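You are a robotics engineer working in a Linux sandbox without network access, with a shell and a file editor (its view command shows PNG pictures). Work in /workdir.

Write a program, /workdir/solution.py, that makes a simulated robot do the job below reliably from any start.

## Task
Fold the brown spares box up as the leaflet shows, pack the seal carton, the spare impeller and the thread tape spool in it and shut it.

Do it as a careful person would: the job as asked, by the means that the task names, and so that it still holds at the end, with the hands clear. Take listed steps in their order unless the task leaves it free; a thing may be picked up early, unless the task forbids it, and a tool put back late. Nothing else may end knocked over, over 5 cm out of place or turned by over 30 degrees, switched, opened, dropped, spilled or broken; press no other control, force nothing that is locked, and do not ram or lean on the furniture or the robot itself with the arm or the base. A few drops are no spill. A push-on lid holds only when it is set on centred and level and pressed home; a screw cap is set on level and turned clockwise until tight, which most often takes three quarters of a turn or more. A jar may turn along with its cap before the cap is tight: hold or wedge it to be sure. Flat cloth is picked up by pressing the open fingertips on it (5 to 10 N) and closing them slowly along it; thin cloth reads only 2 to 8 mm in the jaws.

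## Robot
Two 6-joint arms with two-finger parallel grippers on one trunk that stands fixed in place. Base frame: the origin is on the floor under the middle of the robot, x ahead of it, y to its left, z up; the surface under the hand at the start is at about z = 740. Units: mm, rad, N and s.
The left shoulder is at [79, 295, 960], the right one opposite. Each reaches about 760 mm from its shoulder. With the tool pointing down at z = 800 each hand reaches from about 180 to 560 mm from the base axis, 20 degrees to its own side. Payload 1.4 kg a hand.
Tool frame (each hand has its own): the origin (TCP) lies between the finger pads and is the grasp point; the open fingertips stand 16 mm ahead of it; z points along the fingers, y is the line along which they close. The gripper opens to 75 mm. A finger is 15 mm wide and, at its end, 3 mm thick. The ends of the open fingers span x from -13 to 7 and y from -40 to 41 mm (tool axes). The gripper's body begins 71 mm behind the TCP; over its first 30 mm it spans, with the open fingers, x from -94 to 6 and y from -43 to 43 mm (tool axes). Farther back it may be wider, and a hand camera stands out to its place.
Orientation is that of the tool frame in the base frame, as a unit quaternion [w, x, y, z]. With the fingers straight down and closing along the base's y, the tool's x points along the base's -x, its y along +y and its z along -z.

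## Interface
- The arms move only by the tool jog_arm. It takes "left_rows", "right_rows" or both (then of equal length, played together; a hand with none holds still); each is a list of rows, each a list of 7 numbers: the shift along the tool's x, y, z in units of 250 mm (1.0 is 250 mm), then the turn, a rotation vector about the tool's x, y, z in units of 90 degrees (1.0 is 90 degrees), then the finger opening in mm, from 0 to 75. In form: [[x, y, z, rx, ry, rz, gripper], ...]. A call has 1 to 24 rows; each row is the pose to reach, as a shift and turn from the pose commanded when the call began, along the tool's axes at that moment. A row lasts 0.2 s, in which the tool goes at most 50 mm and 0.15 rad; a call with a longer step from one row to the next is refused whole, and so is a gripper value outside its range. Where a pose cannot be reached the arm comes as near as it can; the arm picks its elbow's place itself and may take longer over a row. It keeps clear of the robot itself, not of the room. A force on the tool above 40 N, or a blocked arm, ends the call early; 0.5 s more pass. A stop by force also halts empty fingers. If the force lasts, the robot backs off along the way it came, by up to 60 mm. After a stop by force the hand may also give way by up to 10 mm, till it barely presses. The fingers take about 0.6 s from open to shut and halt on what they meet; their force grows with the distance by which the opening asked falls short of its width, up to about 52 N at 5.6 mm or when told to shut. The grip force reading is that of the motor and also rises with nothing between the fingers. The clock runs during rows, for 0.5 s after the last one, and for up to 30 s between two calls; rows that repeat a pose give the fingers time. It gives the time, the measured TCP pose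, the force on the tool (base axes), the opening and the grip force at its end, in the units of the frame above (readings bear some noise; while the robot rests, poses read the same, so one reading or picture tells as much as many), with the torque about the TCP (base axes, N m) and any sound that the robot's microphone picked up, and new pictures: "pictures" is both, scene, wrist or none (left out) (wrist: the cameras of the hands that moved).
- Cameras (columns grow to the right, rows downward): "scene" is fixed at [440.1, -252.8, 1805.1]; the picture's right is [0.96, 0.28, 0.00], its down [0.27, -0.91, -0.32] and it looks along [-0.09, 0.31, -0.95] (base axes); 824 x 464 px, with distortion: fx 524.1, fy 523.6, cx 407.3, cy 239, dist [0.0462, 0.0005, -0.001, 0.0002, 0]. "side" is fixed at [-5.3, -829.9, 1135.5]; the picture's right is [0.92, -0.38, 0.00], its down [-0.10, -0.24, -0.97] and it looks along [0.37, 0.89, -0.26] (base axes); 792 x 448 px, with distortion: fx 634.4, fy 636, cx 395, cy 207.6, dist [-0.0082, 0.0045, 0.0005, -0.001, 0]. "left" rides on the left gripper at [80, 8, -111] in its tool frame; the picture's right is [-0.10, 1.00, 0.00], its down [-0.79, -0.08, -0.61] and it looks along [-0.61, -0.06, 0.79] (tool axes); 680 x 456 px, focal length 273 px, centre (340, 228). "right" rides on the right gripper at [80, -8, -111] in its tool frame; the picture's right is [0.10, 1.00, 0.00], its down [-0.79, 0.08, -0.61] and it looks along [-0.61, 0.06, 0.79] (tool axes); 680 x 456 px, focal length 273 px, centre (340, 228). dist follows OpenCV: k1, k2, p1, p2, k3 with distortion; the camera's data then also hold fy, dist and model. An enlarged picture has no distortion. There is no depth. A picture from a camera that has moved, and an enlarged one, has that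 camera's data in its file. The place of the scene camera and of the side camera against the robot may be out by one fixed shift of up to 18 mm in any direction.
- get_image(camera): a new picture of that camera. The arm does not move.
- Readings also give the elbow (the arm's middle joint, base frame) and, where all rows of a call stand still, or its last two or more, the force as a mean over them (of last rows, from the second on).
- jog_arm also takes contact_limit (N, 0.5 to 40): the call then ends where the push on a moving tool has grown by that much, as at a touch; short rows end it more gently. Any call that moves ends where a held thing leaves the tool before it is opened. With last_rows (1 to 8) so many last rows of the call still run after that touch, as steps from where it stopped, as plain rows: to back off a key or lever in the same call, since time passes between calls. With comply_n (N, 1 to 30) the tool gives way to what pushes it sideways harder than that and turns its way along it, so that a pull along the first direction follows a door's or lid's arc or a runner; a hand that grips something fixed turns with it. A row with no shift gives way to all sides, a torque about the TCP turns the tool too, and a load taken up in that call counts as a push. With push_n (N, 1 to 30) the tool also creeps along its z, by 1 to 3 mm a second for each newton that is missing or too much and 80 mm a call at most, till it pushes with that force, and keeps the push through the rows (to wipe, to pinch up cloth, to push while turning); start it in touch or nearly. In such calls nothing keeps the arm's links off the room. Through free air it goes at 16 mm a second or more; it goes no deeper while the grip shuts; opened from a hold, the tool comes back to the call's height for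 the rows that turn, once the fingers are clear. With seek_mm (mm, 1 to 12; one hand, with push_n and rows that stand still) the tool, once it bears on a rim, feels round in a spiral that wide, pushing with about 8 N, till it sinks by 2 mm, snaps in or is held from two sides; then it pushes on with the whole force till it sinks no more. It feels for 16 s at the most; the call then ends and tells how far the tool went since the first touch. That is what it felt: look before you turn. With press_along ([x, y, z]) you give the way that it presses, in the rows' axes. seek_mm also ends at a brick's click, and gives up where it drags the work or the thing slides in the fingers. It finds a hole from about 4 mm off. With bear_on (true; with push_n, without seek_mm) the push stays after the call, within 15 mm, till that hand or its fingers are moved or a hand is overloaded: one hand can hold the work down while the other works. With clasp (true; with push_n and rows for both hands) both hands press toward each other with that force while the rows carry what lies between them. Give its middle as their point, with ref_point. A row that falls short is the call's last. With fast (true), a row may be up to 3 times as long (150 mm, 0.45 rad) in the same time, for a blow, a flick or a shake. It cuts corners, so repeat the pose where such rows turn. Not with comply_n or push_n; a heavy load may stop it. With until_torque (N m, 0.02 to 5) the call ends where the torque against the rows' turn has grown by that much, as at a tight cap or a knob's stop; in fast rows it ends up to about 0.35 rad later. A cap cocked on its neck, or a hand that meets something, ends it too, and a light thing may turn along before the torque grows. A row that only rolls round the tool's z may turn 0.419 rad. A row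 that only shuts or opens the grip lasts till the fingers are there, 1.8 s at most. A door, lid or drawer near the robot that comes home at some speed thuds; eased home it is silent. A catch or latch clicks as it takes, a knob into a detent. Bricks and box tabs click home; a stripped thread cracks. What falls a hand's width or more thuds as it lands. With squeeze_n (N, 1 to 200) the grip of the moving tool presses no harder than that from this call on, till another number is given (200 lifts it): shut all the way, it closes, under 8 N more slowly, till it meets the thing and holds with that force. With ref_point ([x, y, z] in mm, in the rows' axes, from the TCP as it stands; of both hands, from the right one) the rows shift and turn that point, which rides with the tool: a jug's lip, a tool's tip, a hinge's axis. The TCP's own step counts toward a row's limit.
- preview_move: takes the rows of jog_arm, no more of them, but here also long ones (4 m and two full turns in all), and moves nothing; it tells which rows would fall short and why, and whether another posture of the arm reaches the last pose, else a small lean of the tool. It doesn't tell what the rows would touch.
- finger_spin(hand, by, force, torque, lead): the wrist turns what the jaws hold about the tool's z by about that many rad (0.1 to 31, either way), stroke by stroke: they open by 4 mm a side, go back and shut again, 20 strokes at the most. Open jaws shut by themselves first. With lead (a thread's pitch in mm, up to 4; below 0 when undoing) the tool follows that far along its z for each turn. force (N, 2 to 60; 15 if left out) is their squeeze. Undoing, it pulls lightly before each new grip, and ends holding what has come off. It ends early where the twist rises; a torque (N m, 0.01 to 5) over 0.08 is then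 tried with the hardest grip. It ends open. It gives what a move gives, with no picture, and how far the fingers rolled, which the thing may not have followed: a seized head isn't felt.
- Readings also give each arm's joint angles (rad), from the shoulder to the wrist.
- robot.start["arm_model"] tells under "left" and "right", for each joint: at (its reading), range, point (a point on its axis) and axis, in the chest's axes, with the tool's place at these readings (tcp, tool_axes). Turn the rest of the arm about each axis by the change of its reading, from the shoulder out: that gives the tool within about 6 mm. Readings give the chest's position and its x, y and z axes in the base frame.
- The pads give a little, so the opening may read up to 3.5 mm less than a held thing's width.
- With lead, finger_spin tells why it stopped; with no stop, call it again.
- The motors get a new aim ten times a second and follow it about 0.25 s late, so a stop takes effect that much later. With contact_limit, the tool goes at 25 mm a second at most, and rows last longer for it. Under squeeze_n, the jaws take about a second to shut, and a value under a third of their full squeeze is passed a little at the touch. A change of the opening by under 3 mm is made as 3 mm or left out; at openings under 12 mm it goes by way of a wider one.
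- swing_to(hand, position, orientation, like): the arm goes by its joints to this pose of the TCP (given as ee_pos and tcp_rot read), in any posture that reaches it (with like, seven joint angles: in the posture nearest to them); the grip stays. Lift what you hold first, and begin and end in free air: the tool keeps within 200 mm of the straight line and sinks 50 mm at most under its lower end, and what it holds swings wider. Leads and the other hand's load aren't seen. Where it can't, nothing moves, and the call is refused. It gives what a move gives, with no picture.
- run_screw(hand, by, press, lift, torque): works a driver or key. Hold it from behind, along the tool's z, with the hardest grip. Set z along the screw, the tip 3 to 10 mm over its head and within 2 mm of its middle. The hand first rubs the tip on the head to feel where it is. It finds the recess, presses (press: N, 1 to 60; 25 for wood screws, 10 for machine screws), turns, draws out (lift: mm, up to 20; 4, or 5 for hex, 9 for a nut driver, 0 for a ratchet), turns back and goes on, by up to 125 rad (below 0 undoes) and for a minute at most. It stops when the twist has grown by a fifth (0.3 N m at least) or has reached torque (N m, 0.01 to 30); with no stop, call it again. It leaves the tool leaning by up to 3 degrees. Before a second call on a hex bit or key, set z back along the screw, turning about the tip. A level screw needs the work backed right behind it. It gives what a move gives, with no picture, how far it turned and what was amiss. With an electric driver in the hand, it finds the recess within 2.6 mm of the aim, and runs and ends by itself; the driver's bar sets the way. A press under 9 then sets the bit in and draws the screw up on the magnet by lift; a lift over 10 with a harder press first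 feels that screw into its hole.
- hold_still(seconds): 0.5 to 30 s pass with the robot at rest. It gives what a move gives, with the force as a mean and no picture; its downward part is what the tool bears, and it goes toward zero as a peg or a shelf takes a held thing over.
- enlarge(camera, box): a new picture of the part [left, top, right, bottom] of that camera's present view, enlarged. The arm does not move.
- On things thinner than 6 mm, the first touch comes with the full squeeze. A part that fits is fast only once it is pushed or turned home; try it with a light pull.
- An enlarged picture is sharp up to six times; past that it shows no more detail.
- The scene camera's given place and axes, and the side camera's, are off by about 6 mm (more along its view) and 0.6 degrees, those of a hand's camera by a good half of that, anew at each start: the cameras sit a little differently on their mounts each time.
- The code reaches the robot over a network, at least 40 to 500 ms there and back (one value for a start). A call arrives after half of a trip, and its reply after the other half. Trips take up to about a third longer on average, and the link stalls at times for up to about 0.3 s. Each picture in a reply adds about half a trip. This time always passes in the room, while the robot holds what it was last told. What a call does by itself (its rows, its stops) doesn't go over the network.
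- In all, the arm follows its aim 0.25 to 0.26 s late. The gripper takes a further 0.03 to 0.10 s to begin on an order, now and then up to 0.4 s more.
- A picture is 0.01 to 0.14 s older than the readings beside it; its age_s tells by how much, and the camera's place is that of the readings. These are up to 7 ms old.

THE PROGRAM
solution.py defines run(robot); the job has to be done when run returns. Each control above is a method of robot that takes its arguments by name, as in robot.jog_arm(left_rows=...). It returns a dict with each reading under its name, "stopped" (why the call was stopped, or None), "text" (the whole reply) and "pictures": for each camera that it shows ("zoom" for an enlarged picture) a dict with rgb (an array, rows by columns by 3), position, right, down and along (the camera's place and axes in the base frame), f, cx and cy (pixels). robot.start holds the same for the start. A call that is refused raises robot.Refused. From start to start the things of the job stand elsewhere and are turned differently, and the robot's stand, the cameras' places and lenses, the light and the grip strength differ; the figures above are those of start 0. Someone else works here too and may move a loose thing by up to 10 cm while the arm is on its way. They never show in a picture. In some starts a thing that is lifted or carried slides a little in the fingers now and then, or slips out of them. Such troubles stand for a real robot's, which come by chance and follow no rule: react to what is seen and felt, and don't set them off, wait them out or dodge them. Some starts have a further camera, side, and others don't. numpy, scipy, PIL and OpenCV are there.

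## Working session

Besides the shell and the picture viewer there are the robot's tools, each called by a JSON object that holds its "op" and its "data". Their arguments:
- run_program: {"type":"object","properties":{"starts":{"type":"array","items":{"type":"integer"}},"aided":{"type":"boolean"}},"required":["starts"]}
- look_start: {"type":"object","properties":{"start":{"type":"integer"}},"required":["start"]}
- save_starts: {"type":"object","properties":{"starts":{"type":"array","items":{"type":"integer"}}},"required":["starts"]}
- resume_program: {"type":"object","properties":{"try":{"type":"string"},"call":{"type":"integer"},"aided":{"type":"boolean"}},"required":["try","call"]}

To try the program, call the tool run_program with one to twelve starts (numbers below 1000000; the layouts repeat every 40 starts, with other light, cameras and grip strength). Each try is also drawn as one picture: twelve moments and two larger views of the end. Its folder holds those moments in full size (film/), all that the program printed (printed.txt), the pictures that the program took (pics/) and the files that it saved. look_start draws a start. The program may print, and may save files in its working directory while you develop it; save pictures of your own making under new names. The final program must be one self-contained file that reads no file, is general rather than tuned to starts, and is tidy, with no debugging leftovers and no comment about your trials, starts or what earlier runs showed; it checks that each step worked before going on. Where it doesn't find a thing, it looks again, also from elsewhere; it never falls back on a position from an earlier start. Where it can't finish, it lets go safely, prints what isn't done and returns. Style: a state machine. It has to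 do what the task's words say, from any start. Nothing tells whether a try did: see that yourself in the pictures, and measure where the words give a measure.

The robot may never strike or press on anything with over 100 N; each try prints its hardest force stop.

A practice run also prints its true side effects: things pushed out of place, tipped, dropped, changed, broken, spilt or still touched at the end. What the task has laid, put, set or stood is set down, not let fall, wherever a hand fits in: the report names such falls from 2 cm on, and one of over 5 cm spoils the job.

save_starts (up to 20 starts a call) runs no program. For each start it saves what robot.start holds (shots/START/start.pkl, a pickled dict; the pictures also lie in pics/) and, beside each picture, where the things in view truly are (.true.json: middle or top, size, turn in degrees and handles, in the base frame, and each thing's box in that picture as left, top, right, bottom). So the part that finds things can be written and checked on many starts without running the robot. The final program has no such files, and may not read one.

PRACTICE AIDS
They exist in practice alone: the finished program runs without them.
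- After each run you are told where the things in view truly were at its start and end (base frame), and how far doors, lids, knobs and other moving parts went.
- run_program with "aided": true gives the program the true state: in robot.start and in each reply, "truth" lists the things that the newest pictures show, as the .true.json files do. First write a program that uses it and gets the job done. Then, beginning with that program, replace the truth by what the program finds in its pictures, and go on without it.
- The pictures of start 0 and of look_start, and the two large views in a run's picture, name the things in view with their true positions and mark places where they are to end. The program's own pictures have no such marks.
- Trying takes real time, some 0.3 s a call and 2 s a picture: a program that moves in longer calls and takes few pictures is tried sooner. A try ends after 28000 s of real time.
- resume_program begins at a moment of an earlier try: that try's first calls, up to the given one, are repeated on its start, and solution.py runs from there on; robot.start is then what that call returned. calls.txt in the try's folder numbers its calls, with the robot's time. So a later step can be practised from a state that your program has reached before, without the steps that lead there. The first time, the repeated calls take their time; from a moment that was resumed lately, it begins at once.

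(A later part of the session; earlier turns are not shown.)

```bash
cd /workdir; ls; wc -l core.py sv.py job.py jd.py dev.py; cat solution.py; cat jd.py
```

```text
__pycache__
a.log
b.log
boxm.py
cal1.py
cal2.py
cal3.py
core.py
core_v1.py
core_v2.py
dev.py
dry.py
exp_ears.py
fold.py
fr.py
geo.py
gp.py
jd.py
job.py
job_v1.py
job_v2.py
job_v3.py
kin.py
lib0.py
lib1.py
lib2.py
m.png
mont.py
pics
reach.py
rect.py
relook.py
runs
scan.py
scan2.py
scan3.py
shots
solution.py
start0
state
summ.py
sv.py
sv_v2.py
sv_v3.py
t1.py
t10.py
t2.py
t3.py
t4.py
t5.py
t6.py
t7.py
t8.py
t9.py
t_clr.py
t_ekf.py
t_look.py
t_meet.py
t_meet2.py
t_meet3.py
t_parts.py
tips.py
top.py
top2.py
vis.py
   814 core.py
   240 sv.py
  1228 job.py
    43 jd.py
    79 dev.py
  2404 total
import sys; sys.path.insert(0,'/workdir')
from jd import *
def run(robot):
    J,d=start(robot,'071_10_386'); J.GOES=5
    go(J)
import sys; sys.path.insert(0,'/workdir')
from dev import *
import job,time
from job import *
def hook(J,d):
    def note(*a,hand=None,truth=False):
        if a==('SAVE',):
            if DUMP[0]: d.save(); print('SAVE',J.rig.robot.n)
            return
        t=' '.join(str(round(x,2) if isinstance(x,float) else x) for x in a)
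        d.say(t,hand) if truth and d.aided else print(t)
    Folder.note=Carrier.note=staticmethod(note)
def start(robot,name=None,aided=True,dump=True):
    """name: pickle file of a saved Job"""
    DUMP[0]=dump and type(robot).__name__!='Fake'
    if name is None: J=Job(Count(robot)); extra=None
    else:
        J,n,extra=pickle.load(open(name if '/' in name else glob.glob(f'/workdir/runs/{name[:3]}_start{name.split("_")[1]}/s{name.split("_")[2]}.pkl')[0],'rb')); J.rig.robot=Count(robot,n)
        if type(robot).__name__=='Fake':
            for h,a in J.rig.arms.items(): robot.cmd[h]=a.command; robot.q[h]=a.q; robot.g[h]=a.gap
    for k in('chosen','failed'): J.folder.planner.__dict__.setdefault(k,[])
    d=Dev(J.rig,aided and 'truth' in robot.start); hook(J,d)
    if extra: d.ang={**extra[0],**d.ang}; d.th={**extra[1],**d.th}; d.said=extra[2]
    def save():
        r=J.rig; rob=r.robot; r.robot=None; r.reply={k:v for k,v in r.reply.items() if k!='pictures'}; p=J.folder.planner; keep=p.field,p.things; p.field=p.things=p.grid=None
        pickle.dump((J,rob.n,(d.ang,d.th,d.said)),open(f's{rob.n}.pkl','wb')); r.robot=rob; p.field,p.things=keep
    for st in State:
        def wrap(fn,st=st):
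            def g(self):
                b=self.belief.x[Belief.BOX]; print(f'== {st.name} call {self.rig.robot.n} t={self.rig.reply["time"]:.0f} box ({b[0]:.0f},{b[1]:.0f},{deg(b[2]):.0f})')
                if DUMP[0]: self.goes[st]-=1; save(); self.goes[st]+=1
                if STOP[0] and STOP[0](self): raise Halt
                return fn(self)
            g.orig=fn; return g
        k=st.name.lower()
        if hasattr(Job,k): fn=getattr(Job,k); setattr(Job,k,wrap(getattr(fn,'orig',fn)))
    d.save=save
    return J,d
STOP=[None]
class Halt(Exception): pass
def go(J):
    try: J.run()
    except Halt: print('halted')
```

```bash
cd /workdir; cat core.py
```

```text
import re
from contextlib import suppress
from itertools import product

import cv2
import numpy as np
from scipy.ndimage import map_coordinates
from scipy.spatial import cKDTree
from scipy.spatial.transform import Rotation

HANDS = ('left', 'right')
BENCH = 740.0
X, Y, Z = np.eye(3)
rad, deg = np.radians, np.degrees


class Trouble(Exception):
    """A step did not go as planned."""


# ---------------------------------------------------------------- geometry

def unit(v):
    return np.asarray(v, float) / np.linalg.norm(v)


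def turn(axis, angle):
    """Rotation about a unit axis by an angle in radians."""
    x, y, z = axis
    c, s = np.cos(angle), np.sin(angle)
    k = 1 - c
    return np.array([[c + x * x * k, x * y * k - z * s, x * z * k + y * s],
                     [y * x * k + z * s, c + y * y * k, y * z * k - x * s],
                     [z * x * k - y * s, z * y * k + x * s, c + z * z * k]])


def exp_rot(v):
    angle = np.linalg.norm(v)
    return turn(v / angle, angle) if angle > 1e-12 else np.eye(3)


def log_rot(R):
    return cv2.Rodrigues(R)[0].ravel() if np.trace(R) < 2.999 else np.array(
        [R[2, 1] - R[1, 2], R[0, 2] - R[2, 0], R[1, 0] - R[0, 1]]) / 2


def from_quat(q):
    return Rotation.from_quat([*q[1:], q[0]]).as_matrix()


def upright(camera_side, lean=0.0):
    """Fingers down, the hand camera toward camera_side, the hand leaning that way by lean degrees."""
    x = unit(camera_side)
    return turn(np.cross(Z, x), rad(lean)) @ np.array([x, np.cross(x, Z), -Z]).T


def fill(outline, step):
    """Points that cover a polygon and its edges."""
    P = np.array(outline, 'f4')
    grid = np.mgrid[P[:, 0].min():P[:, 0].max():step, P[:, 1].min():P[:, 1].max():step].reshape(2, -1).T
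    inside = [p for p in grid if cv2.pointPolygonTest(P, (float(p[0]), float(p[1])), False) > 0]
    rim = [a + (b - a) * t for a, b in zip(P, np.roll(P, -1, 0))
           for t in np.linspace(0, 1, int(np.linalg.norm(b - a) / step) + 2)[1:]]
    return np.array(inside + rim, float)


def shell(low, high, step=10):
    """Points on the faces of a cuboid."""
    axes = [np.linspace(a, b, int((b - a) / step) + 2) for a, b in zip(low, high)]
    grid = np.stack(np.meshgrid(*axes), -1).reshape(-1, 3)
    return grid[((grid == low) | (grid == high)).any(1)]


def outline_of(points, step=None):
    """The points that stand out when seen from above; with a step, the outermost one of each strip."""
    if step is None:
        return points[cv2.convexHull(points[:, :2].astype('f4'), returnPoints=False).ravel()]
    strips = [(points[points[:, 1 - k] // step == strip], k) for k in (0, 1) for strip in np.unique(points[:, 1 - k] // step)]
    return np.array([strip[end(strip[:, k])] for strip, k in strips for end in (np.argmin, np.argmax)])


# ---------------------------------------------------------------- the box
# Box frame: u to the right, v toward the lid, w up from the bench under the middle of the base.

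def both_halves(half):
    return half + [(-u, v) for u, v in half[::-1]]


def flipped(outline, su, sv=1):
    return [(su * u, sv * v) for u, v in outline]


SIDE = [(86.5, -63), (141.2, -63), (141.2, 63), (86.5, 63)]
EAR = [(89.5, 63), (139, 63), (139, 103), (129, 122.5), (89.5, 122.5)]
WING = [(82, 127.5), (92, 129.8), (99.2, 134.8), (110.3, 146.7), (128, 178.3), (128, 218.4), (82, 236.4)]
PANELS = {  # name: parent, a point of the crease, direction away from the crease, outline when flat
    'base': (None, None, None, both_halves([(86.5, -66.5), (86.5, 66.5)])),
    'R': ('base', (86.5, 0), (1, 0), SIDE),
    'L': ('base', (-86.5, 0), (-1, 0), flipped(SIDE, -1)),
    'RB': ('R', (115, 63), (0, 1), EAR),
    'RF': ('R', (115, -63), (0, -1), flipped(EAR, 1, -1)),
    'LB': ('L', (-115, 63), (0, 1), flipped(EAR, -1)),
    'LF': ('L', (-115, -63), (0, -1), flipped(EAR, -1, -1)),
    'F': ('base', (0, -66.5), (0, -1), both_halves([(86.5, -66.5), (86.5, -121.5)])),
    'T': ('F', (0, -121.5), (0, -1), both_halves([(84, -121.5), (82, -128.4)])),
    'I': ('T', (0, -128.4), (0, -1),
          both_halves([(82.5, -128.4), (80, -181), (66, -181), (66, -184), (29, -184), (29, -181)])),
    'B': ('base', (0, 66.5), (0, 1), both_halves([(86, 66.5), (86, 121.6)])),
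    'lid': ('B', (0, 121.6), (0, 1), both_halves([(82, 121.6), (82, 244.5)])),
    'flap': ('lid', (0, 244.5), (0, 1), both_halves([(75.8, 244.5), (64.3, 290.6)])),
    'RW': ('lid', (82, 198), (1, 0), WING),
    'LW': ('lid', (-82, 198), (-1, 0), flipped(WING, -1)),
}
NAMES = list(PANELS)
CARD = 3.0


def panel_poses(angles):
    """Rotation and shift of every panel in the box frame for crease angles in degrees."""
    poses = {'base': (np.eye(3), np.zeros(3))}
    for name in NAMES[1:]:
        parent, point, out, _ = PANELS[name]
        R = turn((out[1], -out[0], 0), rad(angles.get(name, 0)))
        point = np.array([*point, CARD / 2])
        R0, t0 = poses[parent]
        poses[name] = R0 @ R, R0 @ (point - R @ point) + t0
    return poses


def rim_samples(outline, step=5):
    """Points along an outline with their outward normals."""
    P = np.array(outline, float)
    Q = np.roll(P, -1, 0)
    sense = np.sign(np.sum(P[:, 0] * Q[:, 1] - P[:, 1] * Q[:, 0]))
    rows = []
    for a, b in zip(P, Q):
        length = np.linalg.norm(b - a)
        d = (b - a) / length
        if length > 6:
            rows += [[*(a + d * t), sense * d[1], -sense * d[0]]
                     for t in np.linspace(3, length - 3, int(length / step) + 1)]
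    return rows


def panel_map():
    """Which panel covers each millimetre of the flat blank."""
    labels = np.zeros((600, 600), 'u1')
    for i, name in enumerate(NAMES):
        cv2.fillPoly(labels, [np.round((np.array(PANELS[name][3]) + 300) * 8).astype('i4')], i + 1, shift=3)
    return labels


RIM = np.array([[i, *row] for i, name in enumerate(NAMES) for row in rim_samples(PANELS[name][3])])
FACES = {name: np.insert(fill(PANELS[name][3], 5), 2, CARD / 2, axis=1) for name in NAMES}
LABELS = panel_map()


def panel_points(angles, names=NAMES):
    return np.vstack([FACES[name] @ R.T + t for name, (R, t) in panel_poses(angles).items() if name in names])


def first_hit(poses, eye, rays):
    """Index of the first panel that each ray meets, or -1; all in the box frame."""
    depth, which = np.full(len(rays), np.inf), np.full(len(rays), -1)
    for i, (R, t) in enumerate(poses.values()):
        e, d = R.T @ (eye - t), rays @ R
        ends = np.clip((np.array([[0], [CARD]]) - e[2]) / (d[:, 2] + 1e-12), 0, 6)
        s = np.linspace(*ends, 7)
        cell = np.clip(e[:2] + s[..., None] * d[:, :2] + 300.5, 0, 599).astype(int)
        s = np.where((LABELS[cell[..., 1], cell[..., 0]] == i + 1) & (ends[0] != ends[1]), s, np.inf).min(0)
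        which[s < depth], depth = i, np.minimum(s, depth)
    return which


# ---------------------------------------------------------------- the arms

TIP = 16.0                                                    # the fingertips ahead of the TCP
STIFFNESS = np.array([80, 80, 80, 10, 10, 10.])               # N m / rad
FRICTION = np.array([4.3, 10.4, 7.9, 7.4, 7, 6.7]) * 1e-3     # rad that a moving joint trails
BACKLASH = np.array([2.5, 0.8, 0, 0, 0, 0]) * 1e-3            # rad that a link trails its motor
FLEX = np.array([1.2, 1.8, 0.8, 4, 4, 4]) * 1e-3              # rad / N m between motor and link
JOINTS = [0, 1, 3, 4, 5, 6]
LINKS = (34, 36, 30, 38)                                      # radii of the links from the wrist to the upper arm
KEPT_CLEAR = (34, 55, 54, 60)                                 # and what the robot keeps clear round them

FINGER = fill([(6, 16), (-5, 16), (-47, -27), (-67, -39), (-95, -47), (-95, -54), (6, -54)], 6)
FINGER_THICKNESS = np.interp(-FINGER[:, 1], [-16, 10, 53], [2, 7, 23])
HAND_BODY = np.vstack([
    shell([-95, -42, -85], [8, 42, -54], 14), shell([75, -22, -133], [103, 22, -103], 14),
    shell([-20, -8, -128], [75, 8, -114], 16),
    [(-43 + 30 * np.cos(a), 30 * np.sin(a), z) for a in np.arange(0, 6.2, .52) for z in range(-150, -84, 16)]])
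BALL = np.array([[np.sqrt(1 - z * z) * np.cos(2.4 * i), np.sqrt(1 - z * z) * np.sin(2.4 * i), z]
                 for i, z in enumerate(np.linspace(-.96, .96, 24))])


def other(hand):
    return HANDS[hand == 'left']


def hand_points(gap):
    """The hand's surface in the tool frame."""
    fingers = [np.c_[FINGER[:, 0], side * (gap / 2 + k * FINGER_THICKNESS), FINGER[:, 1]]
               for side in (-1, 1) for k in (0, 1)]
    return np.vstack(fingers + [HAND_BODY])


def trunk_distance(points):
    """How far points lie from the robot's trunk and its shelf."""
    x, z = points[..., 0], points[..., 2]
    return np.minimum(np.hypot(np.maximum(x - 150, 0), np.maximum(np.abs(z - 842) - 23, 0)), np.where(z < 820, x - 70, 99))


class Chain:
    """Kinematics of one arm."""

    def __init__(self, start, hand):
        model, chest = start['arm_model'][hand], np.array(start['chest position'])
        self.q0 = np.array(model['at'])[JOINTS]
        self.low, self.high = np.array(model['range'])[JOINTS].T
        self.points = np.array(model['point'])[JOINTS] + chest
        self.axes = [unit(a) for a in np.array(model['axis'])[JOINTS]]
        self.p0 = np.array(model['tcp']) + chest
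        self.R0 = Rotation.from_matrix(np.array(model['tool_axes']).T).as_matrix()
        p, _, points, axes = self.links(np.array([0, 0, 0, 0, np.pi / 2, 0]))      # the arm stretched straight up
        self.foot, self.sign = points[0], np.sign(axes[0, 2])
        self.shoulder, self.upper, self.fore = np.diff(points[:4, 2] + 1j * points[:4, 0])
        self.wrist_length = points[4, 2] - points[3, 2]
        self.hand_length = np.array([p[0] - points[5, 0], 0, p[2] + TIP - points[4, 2]])

    def links(self, q):
        """The TCP's place and orientation, and the joints' places and axes."""
        R, t, points, axes = np.eye(3), np.zeros(3), [], []
        for point, axis, angle in zip(self.points, self.axes, q - self.q0):
            points.append(R @ point + t)
            axes.append(R @ axis)
            R = R @ turn(axis, angle)
            t = points[-1] - R @ point
        return R @ self.p0 + t, R @ self.R0, np.array(points), np.array(axes)

    def tip(self, q):
        p, R = self.links(q)[:2]
        return p + TIP * R[:, 2], R

    def inverse(self, tip, R, offsets=0):
        """Joint angles that put the fingertips there, and how far they stay from their limits; takes stacks, too."""
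        x, z = R[..., 0], R[..., 2]
        wrist = tip - R @ self.hand_length - self.foot
        heading = np.arctan2(wrist[..., 1], wrist[..., 0])
        ahead = np.stack([np.cos(heading), np.sin(heading), 0 * heading], -1)
        normal = np.cross(Z, ahead)
        pitch = np.arctan2((z * ahead).sum(-1), z[..., 2]) % (2 * np.pi)
        fifth = np.cross(normal, z)
        roll = np.arctan2((x * np.cross(z, fifth)).sum(-1), (x * fifth).sum(-1))
        end = wrist[..., 2] + 1j * (wrist * ahead).sum(-1) - self.shoulder - self.wrist_length * np.exp(1j * pitch)
        upper, fore = abs(self.upper), abs(self.fore)
        cosine = (abs(end) ** 2 - upper ** 2 - fore ** 2) / (2 * upper * fore)
        elbow = np.arccos(np.clip(cosine, -1, 1)) - np.angle(self.fore / self.upper)
        lift = np.angle(end / (self.upper + self.fore * np.exp(1j * elbow)))
        side = np.arcsin(np.clip((z * normal).sum(-1), -1, 1))
        q = np.stack([self.sign * heading, lift, elbow, pitch - lift - elbow,
                      np.pi / 2 - self.sign * side, self.sign * roll], -1)
        room = np.minimum(q - offsets - self.low, self.high - q + offsets) * [1.5, 1.5, 1.5, 1.5, 1.5, 2.5]
        return q, np.minimum(room.min(-1), 2 * (0.995 - abs(cosine)))

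    def solve(self, tip, R, margin=0.0):
        q, room = self.inverse(tip, R)
        return q if room > margin else None

    def torques(self, q, force, at):
        """Joint torques of gravity, and those that make the point `at` push with `force`."""
        p, R, points, axes = self.links(q)
        centres = np.vstack([(points[1:5] + points[2:6]) / 2, p + R @ [-30, 0, -100]])
        weights = 9.81 * np.array([1.4, 1.0, .45, .4, .9])
        gravity = [0] + [-np.cross(axes[j], weights[j - 1:] @ (centres[j - 1:] - points[j]))[2] for j in range(1, 6)]
        return np.array(gravity) / 1000, np.cross(axes, at - points) @ force / 1000

    def surface(self, q, gap, radii=LINKS[:3]):
        """Points on the hand and on the links behind it."""
        p, R, points, _ = self.links(q)
        out = [hand_points(gap) @ R.T + p]
        for a, b, radius in zip(points[::-1], points[-2::-1], radii):
            out += [a + (b - a) * t + radius * BALL for t in np.linspace(0, 1, int(np.linalg.norm(b - a) / 30) + 2)]
        return np.vstack(out)


class Arm:
    """What one arm was last told and what it reads."""

    def __init__(self, start, hand):
        self.hand, self.chain = hand, Chain(start, hand)
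        self.sense = np.zeros(6)        # the way in which each joint last moved
        self.trim = np.zeros(6)         # what it was found to stay short of its command, beyond its friction
        self.load = None                # points on the part that it carries, in the tool frame
        self.read(start)
        self.rest()

    def read(self, reply):
        self.q = np.array(reply[self.hand + '_joint angles'])[JOINTS]
        self.pose = np.array(reply[self.hand + '_ee_pos']), from_quat(reply[self.hand + '_tcp_rot'])
        self.gap = reply[self.hand + '_finger_gap']
        self.squeeze = reply[self.hand + '_gripper_force']
        self.felt = np.array(reply[self.hand + '_wrist_force'])
        self.moment = np.array(reply[self.hand + '_moment'])

    def rest(self):
        """The command is about the pose that was read, as at the start and after a stop."""
        self.command, self.exact, self.grip = self.pose, False, self.gap if self.load is None else 0
        self.aim, self.force = None, np.zeros(3)

    def bend(self, q, force, at):
        """What the links turn beyond their motors, and what the motors give way to the force."""
        gravity, load = self.chain.torques(q, force, at)
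        return FLEX * (gravity - [0, 8, -5, -1, 0, 0] - load) - BACKLASH * self.sense, load / STIFFNESS


# ---------------------------------------------------------------- pictures

class View:
    """One picture with its camera's data."""

    def __init__(self, picture, camera):
        self.camera, self.rgb = camera, picture['rgb']
        axes = np.array([picture['right'], picture['down'], picture['along']], float)
        self.axes, self.place = Rotation.from_matrix(axes).as_matrix(), np.array(picture['position'], float)
        self.focal = np.array([picture['f'], picture.get('fy', picture['f'])])
        self.centre = np.array([picture['cx'], picture['cy']]) - 0.5
        self.lens = picture.get('dist')
        smooth = cv2.GaussianBlur(self.rgb.astype('f4'), (0, 0), 0.8)
        self.brown = smooth[..., 0] - smooth[..., 2]
< truncated lines 330-539 >
...    J = self.jacobian(lambda y: (self.rim_pixels(view, y, panel, points) * normals).sum(1), x, entries)[1]
            widest = widest or max(8, 3 * np.sqrt(np.percentile((J @ loose * J).sum(1), 90)))
            reach = int(min(reach, widest))
            shift, sharp = view.seek(pixels, normals, reach)
            found = sharp > max(5, .3 * np.percentile(sharp, 70))
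            noise, seen, guess = max(reach / 5, .6), shift + J @ (x - self.x), x - self.x
            for width in (4, 2, 1, 1, 1):
                weights = found / (1 + ((seen - J @ guess) / (noise * width)) ** 2) ** 2 / (6 * noise ** 2)
                guess = self.posterior(J, weights, loose) @ J.T @ (weights * seen)
            x = self.x + guess
        good = found & (np.abs(seen - J @ guess) < 2)
        view.fit = panel, pixels, good
        if good.sum() < 25 or good.mean() < .68:
            return 0
        P = self.posterior(J, weights, self.P + np.diag((self.SLACK / 12) ** 2))
        self.x, self.P = self.x + P @ J.T @ (weights * seen), (P + P.T) / 2
        return good.mean()

    def find_box(self, view, reach=(112, 112, rad(38)), steps=(14, 3)):
        """Searches a picture for the box within reach of where it was, then fits its outline."""
        (Rb, tb), (place, axes), poses = self.box(), self.camera(view), panel_poses(self.angles())
        eye, ground = Rb.T @ (place - tb), np.insert(np.moveaxis(np.mgrid[-220:221:11., -260:361:11.], 0, -1), 2, 0, -1)
        covered = (first_hit(poses, eye, ground.reshape(-1, 3) - eye) >= 0).reshape(ground.shape[:2])
        outside = ground[(cv2.dilate(covered.astype('u1'), np.ones((3, 3))) > 0) & ~covered]
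        inside = panel_points(self.angles())
        best = view.match(view.card, inside[::len(inside) // 170], outside, self.x[self.BOX], reach, steps, place, axes)
        before = self.x.copy(), self.P.copy()
        self.renew(self.BOX, best, [8, 8, rad(2.5)])
        found = self.see_box(view)
        if not found:
            self.x, self.P = before
        return found

    def explain(self, views, guesses=({},), enough=.94):
        """Takes that guess of crease angles with which the box best suits some pictures; searches for the box if need be."""
        before, best = (self.x, self.P + np.diag(self.CREEP ** 2)), (0, self.x, self.P)
        for search, guess in product((False, True), guesses):
            if best[0] > (.86 if search else enough):
                break
            self.x, self.P = before[0].copy(), before[1].copy()
            self.expect(**guess)
            found = np.mean([self.find_box(view) if search and view is views[0] else self.see_box(view) for view in views])
            if found > best[0] + .02:
                best = found, self.x, self.P
        _, self.x, self.P = best
        return best[0]


# ---------------------------------------------------------------- moving and looking

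class Rig:
    """Both arms, moved in true coordinates, and the cameras."""

    REST = {'left': (np.array([250, 450, 960.]), upright(-X)), 'right': (np.array([250, -480, 960.]), upright(-X))}
    PART_SQUEEZE = 20

    def __init__(self, robot):
        self.robot, self.belief = robot, Belief()
        self.arms = {hand: Arm(robot.start, hand) for hand in HANDS}
        self.reply = robot.start
        self.obstacles, self.clicks, self.last_moved = {}, 0, HANDS[0]

    def take(self, reply):
        self.reply = reply
        self.clicks += reply['text'].partition('heard:')[2].count('click')
        for arm in self.arms.values():
            arm.read(reply)

    def joints(self, hand):
        """The true joint angles."""
        arm = self.arms[hand]
        return arm.q + self.belief.offsets(hand) + arm.bend(arm.q, arm.force, arm.pose[0])[0]

    def tip(self, hand):
        return self.arms[hand].chain.tip(self.joints(hand))

    def aim(self, hand):
        """The true joint angles that the arm was last sent to."""
        arm = self.arms[hand]
        return self.joints(hand) if arm.aim is None else arm.aim + self.belief.offsets(hand)

    def view(self, picture, camera):
        view = View(picture, camera)
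        if camera in HANDS:
            arm = self.arms[camera]
            view.chain, view.q = arm.chain, self.joints(camera) - self.belief.offsets(camera)
            view.mount, view.mount_axes = arm.pose[1].T @ (view.place - arm.pose[0]), view.axes @ arm.pose[1]
            eye = view.mount + self.belief.x[Belief.MOUNT[camera]][:3], view.mount_axes
            finger = np.array([(6, 0, 16), (6, 3, 16), (-5, 0, 16), (-47, 0, -27), (-95, 0, -47), (8, 11, -15),
                               (9, 26, -53), (9, 0, -58), (-95, 26, -54), (9, 24, -66)]) + arm.gap / 2 * Y
            for points in (finger, finger * [1, -1, 1], shell([-95, -45, -100], [10, 45, -54], 200)):
                view.hide_hull(points, *eye)
            if arm.load is not None:
                view.hide_hull(arm.load, *eye)
        for hand, arm in self.arms.items():
            if hand != camera:
                view.hide(arm.chain.surface(self.joints(hand), arm.gap, LINKS), *self.belief.camera(view), 14)
        return view

    def glance(self, hand):
        """A picture from a hand's camera."""
        view = self.view(self.robot.get_image(camera=hand)['pictures'][hand], hand)
        if self.arms[hand].gap > 74:
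            self.belief.see_fingers(view)
        self.belief.renew(Belief.PLAY[hand], 0, [.002, .003, .003, .004, .004, .004])
        return view

    def overview(self):
        return self.view(self.robot.get_image(camera='scene')['pictures']['scene'], 'scene')

    def row(self, hand, q, grip, force, at):
        """The command that brings the links to q while the point `at` pushes with `force`."""
        arm = self.arms[hand]
        aim = q - self.belief.offsets(hand)
        if arm.aim is not None:
            arm.sense = np.clip(arm.sense + (aim - arm.aim) / .003, -1, 1)
        arm.aim, arm.force, arm.grip = aim, force, grip
        beyond, give = arm.bend(q, force, at)
        return (*arm.chain.links(aim - beyond + give + FRICTION * arm.sense + arm.trim)[:2], grip)

    def line(self, hand, tip=None, R=None, grip=None, force=None, step=20, rows=1, point=(0, 0, 0)):
        """Rows along a straight line; what is left out stays. `point` is the one that pushes, from the tips in the tool's axes."""
        arm, q = self.arms[hand], self.aim(hand)
        (tip0, R0), grip0, force0 = arm.chain.tip(q), arm.grip, arm.force
        shift = np.zeros(3) if tip is None else tip - tip0
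        spin = np.zeros(3) if R is None else log_rot(R @ R0.T)
        more = np.zeros(3) if force is None else force - force0
        wider = 0 if grip is None else grip - grip0
        count = int(np.ceil(max(rows, np.linalg.norm(shift) / step, np.linalg.norm(spin) / .09, np.linalg.norm(more) / 4)))
        out = []
        for s in np.arange(1, count + 1) / count:
            t, Rs = tip0 + s * shift, exp_rot(s * spin) @ R0
            q = arm.chain.solve(t, Rs)
            if q is None:
                raise Trouble(f'the {hand} hand cannot reach {t.round()}')
            out.append(self.row(hand, q, grip0 + s * wider, force0 + s * more, t + Rs @ point))
        return out

    def play(self, hand, rows, **options):
        """Sends rows to an arm, in steps and calls that are not too long."""
        arm, steps, self.last_moved = self.arms[hand], [], hand
        for (p0, R0, *_), (p, R, grip) in zip([arm.command] + rows, rows):
            spin = log_rot(R @ R0.T)
            count = int(max(np.linalg.norm(p - p0) / 45, np.linalg.norm(spin) / .135)) + 1
            steps += [(p0 + s * (p - p0), exp_rot(s * spin) @ R0, grip) for s in np.arange(1, count + 1) / count]
        while steps:
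            (p0, R0), part = arm.command, steps[:24]
            self.take(self.robot.jog_arm(**options, **{hand + '_rows': [
                [*map(float, R0.T @ (p - p0) / 250), *map(float, log_rot(R0.T @ R) / rad(90)), float(np.clip(grip, 0, 75))]
                for p, R, grip in part]}))
            arm.command, steps = part[-1][:2], steps[24:]
            stop = self.reply['stopped'] or ('out of reach' if 'out of reach' in self.reply['text'] else '')
            if not stop:
                continue
            second = self.arms[other(hand)]     # a stop sets the commands of both arms to their poses
            wanted, arm.command, second.command = second.command, arm.pose, second.pose
            arm.exact = second.exact = False
            if 'left the tool' not in stop:     # which is also said of card that shifts between the fingers
                arm.rest()
                second.rest()
                raise Trouble(f'a move was stopped: {stop}')
            if second.force.any():
                self.play(second.hand, [(*wanted, second.grip)] * 2)
            row = re.search(r'row (\d+)', stop)
            steps = part[min(int(row.group(1)) if row else 24, len(part) - 1):] + steps

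    def move(self, hand, *legs, **options):
        """Plays straight legs, each a dict of line()'s arguments."""
        self.play(hand, [row for leg in legs for row in self.line(hand, **leg)], **options)

    def make_exact(self, hand):
        """Rows count from the last command, which a stop leaves in doubt; a swing on the spot sets it anew."""
        arm = self.arms[hand]
        place, R = arm.command
        with suppress(self.robot.Refused):
            self.take(self.robot.swing_to(hand=hand, position=place.tolist(), like=self.reply[hand + '_joint angles'],
                                          orientation=np.roll(Rotation.from_matrix(R).as_quat(), 1).tolist()))
            arm.exact = not self.reply['stopped']

    def settle(self, hand, tolerance=1.0):
        """Makes up for the joints' friction until a hand in free air is where it was sent."""
        arm, q = self.arms[hand], self.aim(hand)
        tip, _ = arm.chain.tip(q)
        _, _, points, axes = arm.chain.links(q)
        levers = np.linalg.norm(np.cross(axes, tip - points), axis=1)
        for _ in range(6):
            if np.linalg.norm(self.tip(hand)[0] - tip) < tolerance:
                break
            error = q - self.joints(hand)
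            error[np.abs(error) * levers < .35 * tolerance] = 0
            sense = np.where(error, np.sign(error), arm.sense)
            arm.trim = np.clip(arm.trim + error - .15 * FRICTION * (sense - arm.sense), -.025, .025)
            arm.sense = sense
            self.play(hand, [self.row(hand, q, arm.grip, arm.force, tip)] * 2)

    def surroundings(self, hand):
        """Trees of all that a hand has to keep clear of: the things, and the other arm."""
        arm, (R, t) = self.arms[other(hand)], self.belief.box()
        return (cKDTree(np.vstack([panel_points(self.belief.angles()) @ R.T + t, *self.obstacles.values()])),
                cKDTree(arm.chain.surface(self.aim(other(hand)), arm.gap, KEPT_CLEAR)))

    def clearance(self, hand, q, gap, trees, bench=True):
        arm = self.arms[hand]
        points, wider = (arm.chain.surface(q, gap, radii) for radii in (LINKS[:3], KEPT_CLEAR))
        if arm.load is not None:
            p, R = arm.chain.links(q)[:2]
            points = np.vstack([points, arm.load @ R.T + p])
        room = [tree.query(p, distance_upper_bound=40)[0].min() for tree, p in zip(trees, (points, wider))]
        return min(*room, trunk_distance(points).min(), points[:, 2].min() - BENCH if bench else 40, 40)

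    def travel(self, hand, tip, R, grip):
        """Takes a hand through free air to a pose."""
        arm = self.arms[hand]
        if not arm.exact:
            self.make_exact(hand)
        start, goal = self.aim(hand), arm.chain.solve(tip, R)
        if goal is None:
            raise Trouble(f'the {hand} hand cannot reach {tip.round()}')
        trees, gap, arm.trim = self.surroundings(hand), max(grip, arm.gap), np.zeros(6)
        ends = [(arm.chain.tip(q)[0], self.clearance(hand, q, gap, trees)) for q in (start, goal)]

        def steps(a, b, size):
            return np.linspace(a, b, int(np.abs(b - a).max() / size) + 2)[1:]

        def free(a, b, margin):
            for q in steps(a, b, .05):
                here = arm.chain.tip(q)[0]
                wanted = min([margin] + [room - 2 + margin / 150 * np.linalg.norm(here - end) for end, room in ends])
                if self.clearance(hand, q, gap, trees) < wanted:
                    return False
            return True

        def raised(q, by):
            t, Rq = arm.chain.tip(q)
            for way in (Z, unit(Z - Rq[:, 2]), -Rq[:, 2]):
                up = arm.chain.solve(t + by * way, Rq)
                if up is not None:
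                    return up
            return q - by / 400 * np.array([0, 1, 0, 0, 0, 0])

        routes = [[]] + [[raised(start, a), raised(goal, b)] for a, b in ((40, 40), (90, 40), (40, 90), (100, 100), (170, 170))]
        random = np.random.default_rng(0)
        routes += [[r[0], raised((r[0] + r[1]) / 2, 60) + random.normal(0, .25, 6), r[1]] for r in routes[1:] * 8]
        for margin, via in [(25, via) for via in routes[:14]] + [(margin, via) for margin in (16, 9) for via in routes]:
            route = [start] + [np.clip(q, arm.chain.low + .03, arm.chain.high - .03) for q in via] + [goal]
            if all(free(a, b, margin) for a, b in zip(route, route[1:])):
                path = [q for a, b in zip(route, route[1:]) for q in steps(a, b, .055)]
                return self.play(hand, [self.row(hand, q, grip, np.zeros(3), tip) for q in path + [goal]],
                                 squeeze_n=200 if arm.load is None else self.PART_SQUEEZE)
        raise Trouble(f'the {hand} hand finds no free way to {tip.round()}')

    def park(self, hand):
        tip, R = self.REST[hand]
        if np.linalg.norm(self.tip(hand)[0] - tip) > 40:
            self.travel(hand, tip, R, 75)

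    def dwell(self, seconds):
        self.take(self.robot.hold_still(seconds=seconds))

    def back_off(self, hand):
        """Sets down what a hand carries, lets go and draws the fingers out."""
        arm = self.arms[hand]
        if arm.load is not None and arm.gap > 15:
            with suppress(Trouble):
                self.move(hand, dict(tip=self.tip(hand)[0] * [1, 1, 0] + (BENCH + 5) * Z, step=5), contact_limit=8)
        arm.load, arm.aim = None, None
        tip, R = self.tip(hand)
        if tip[2] > BENCH + 200:
            return
        with suppress(Trouble):
            self.move(hand, dict(force=0 * Z, rows=2), dict(grip=min(arm.gap + (26 if arm.gap < 36 else 10), 75), rows=4), squeeze_n=200)
        away = unit((tip - self.tip(other(hand))[0]) * [1, 1, 0])
        for aside, way in product((0, .4, 1), (-R[:, 2], unit(Z - R[:, 2]), Z)):
            if arm.chain.solve(tip + 60 * (way + aside * away), R) is not None:
                with suppress(Trouble):
                    return self.move(hand, dict(tip=tip + 60 * (way + aside * away), step=8))
```

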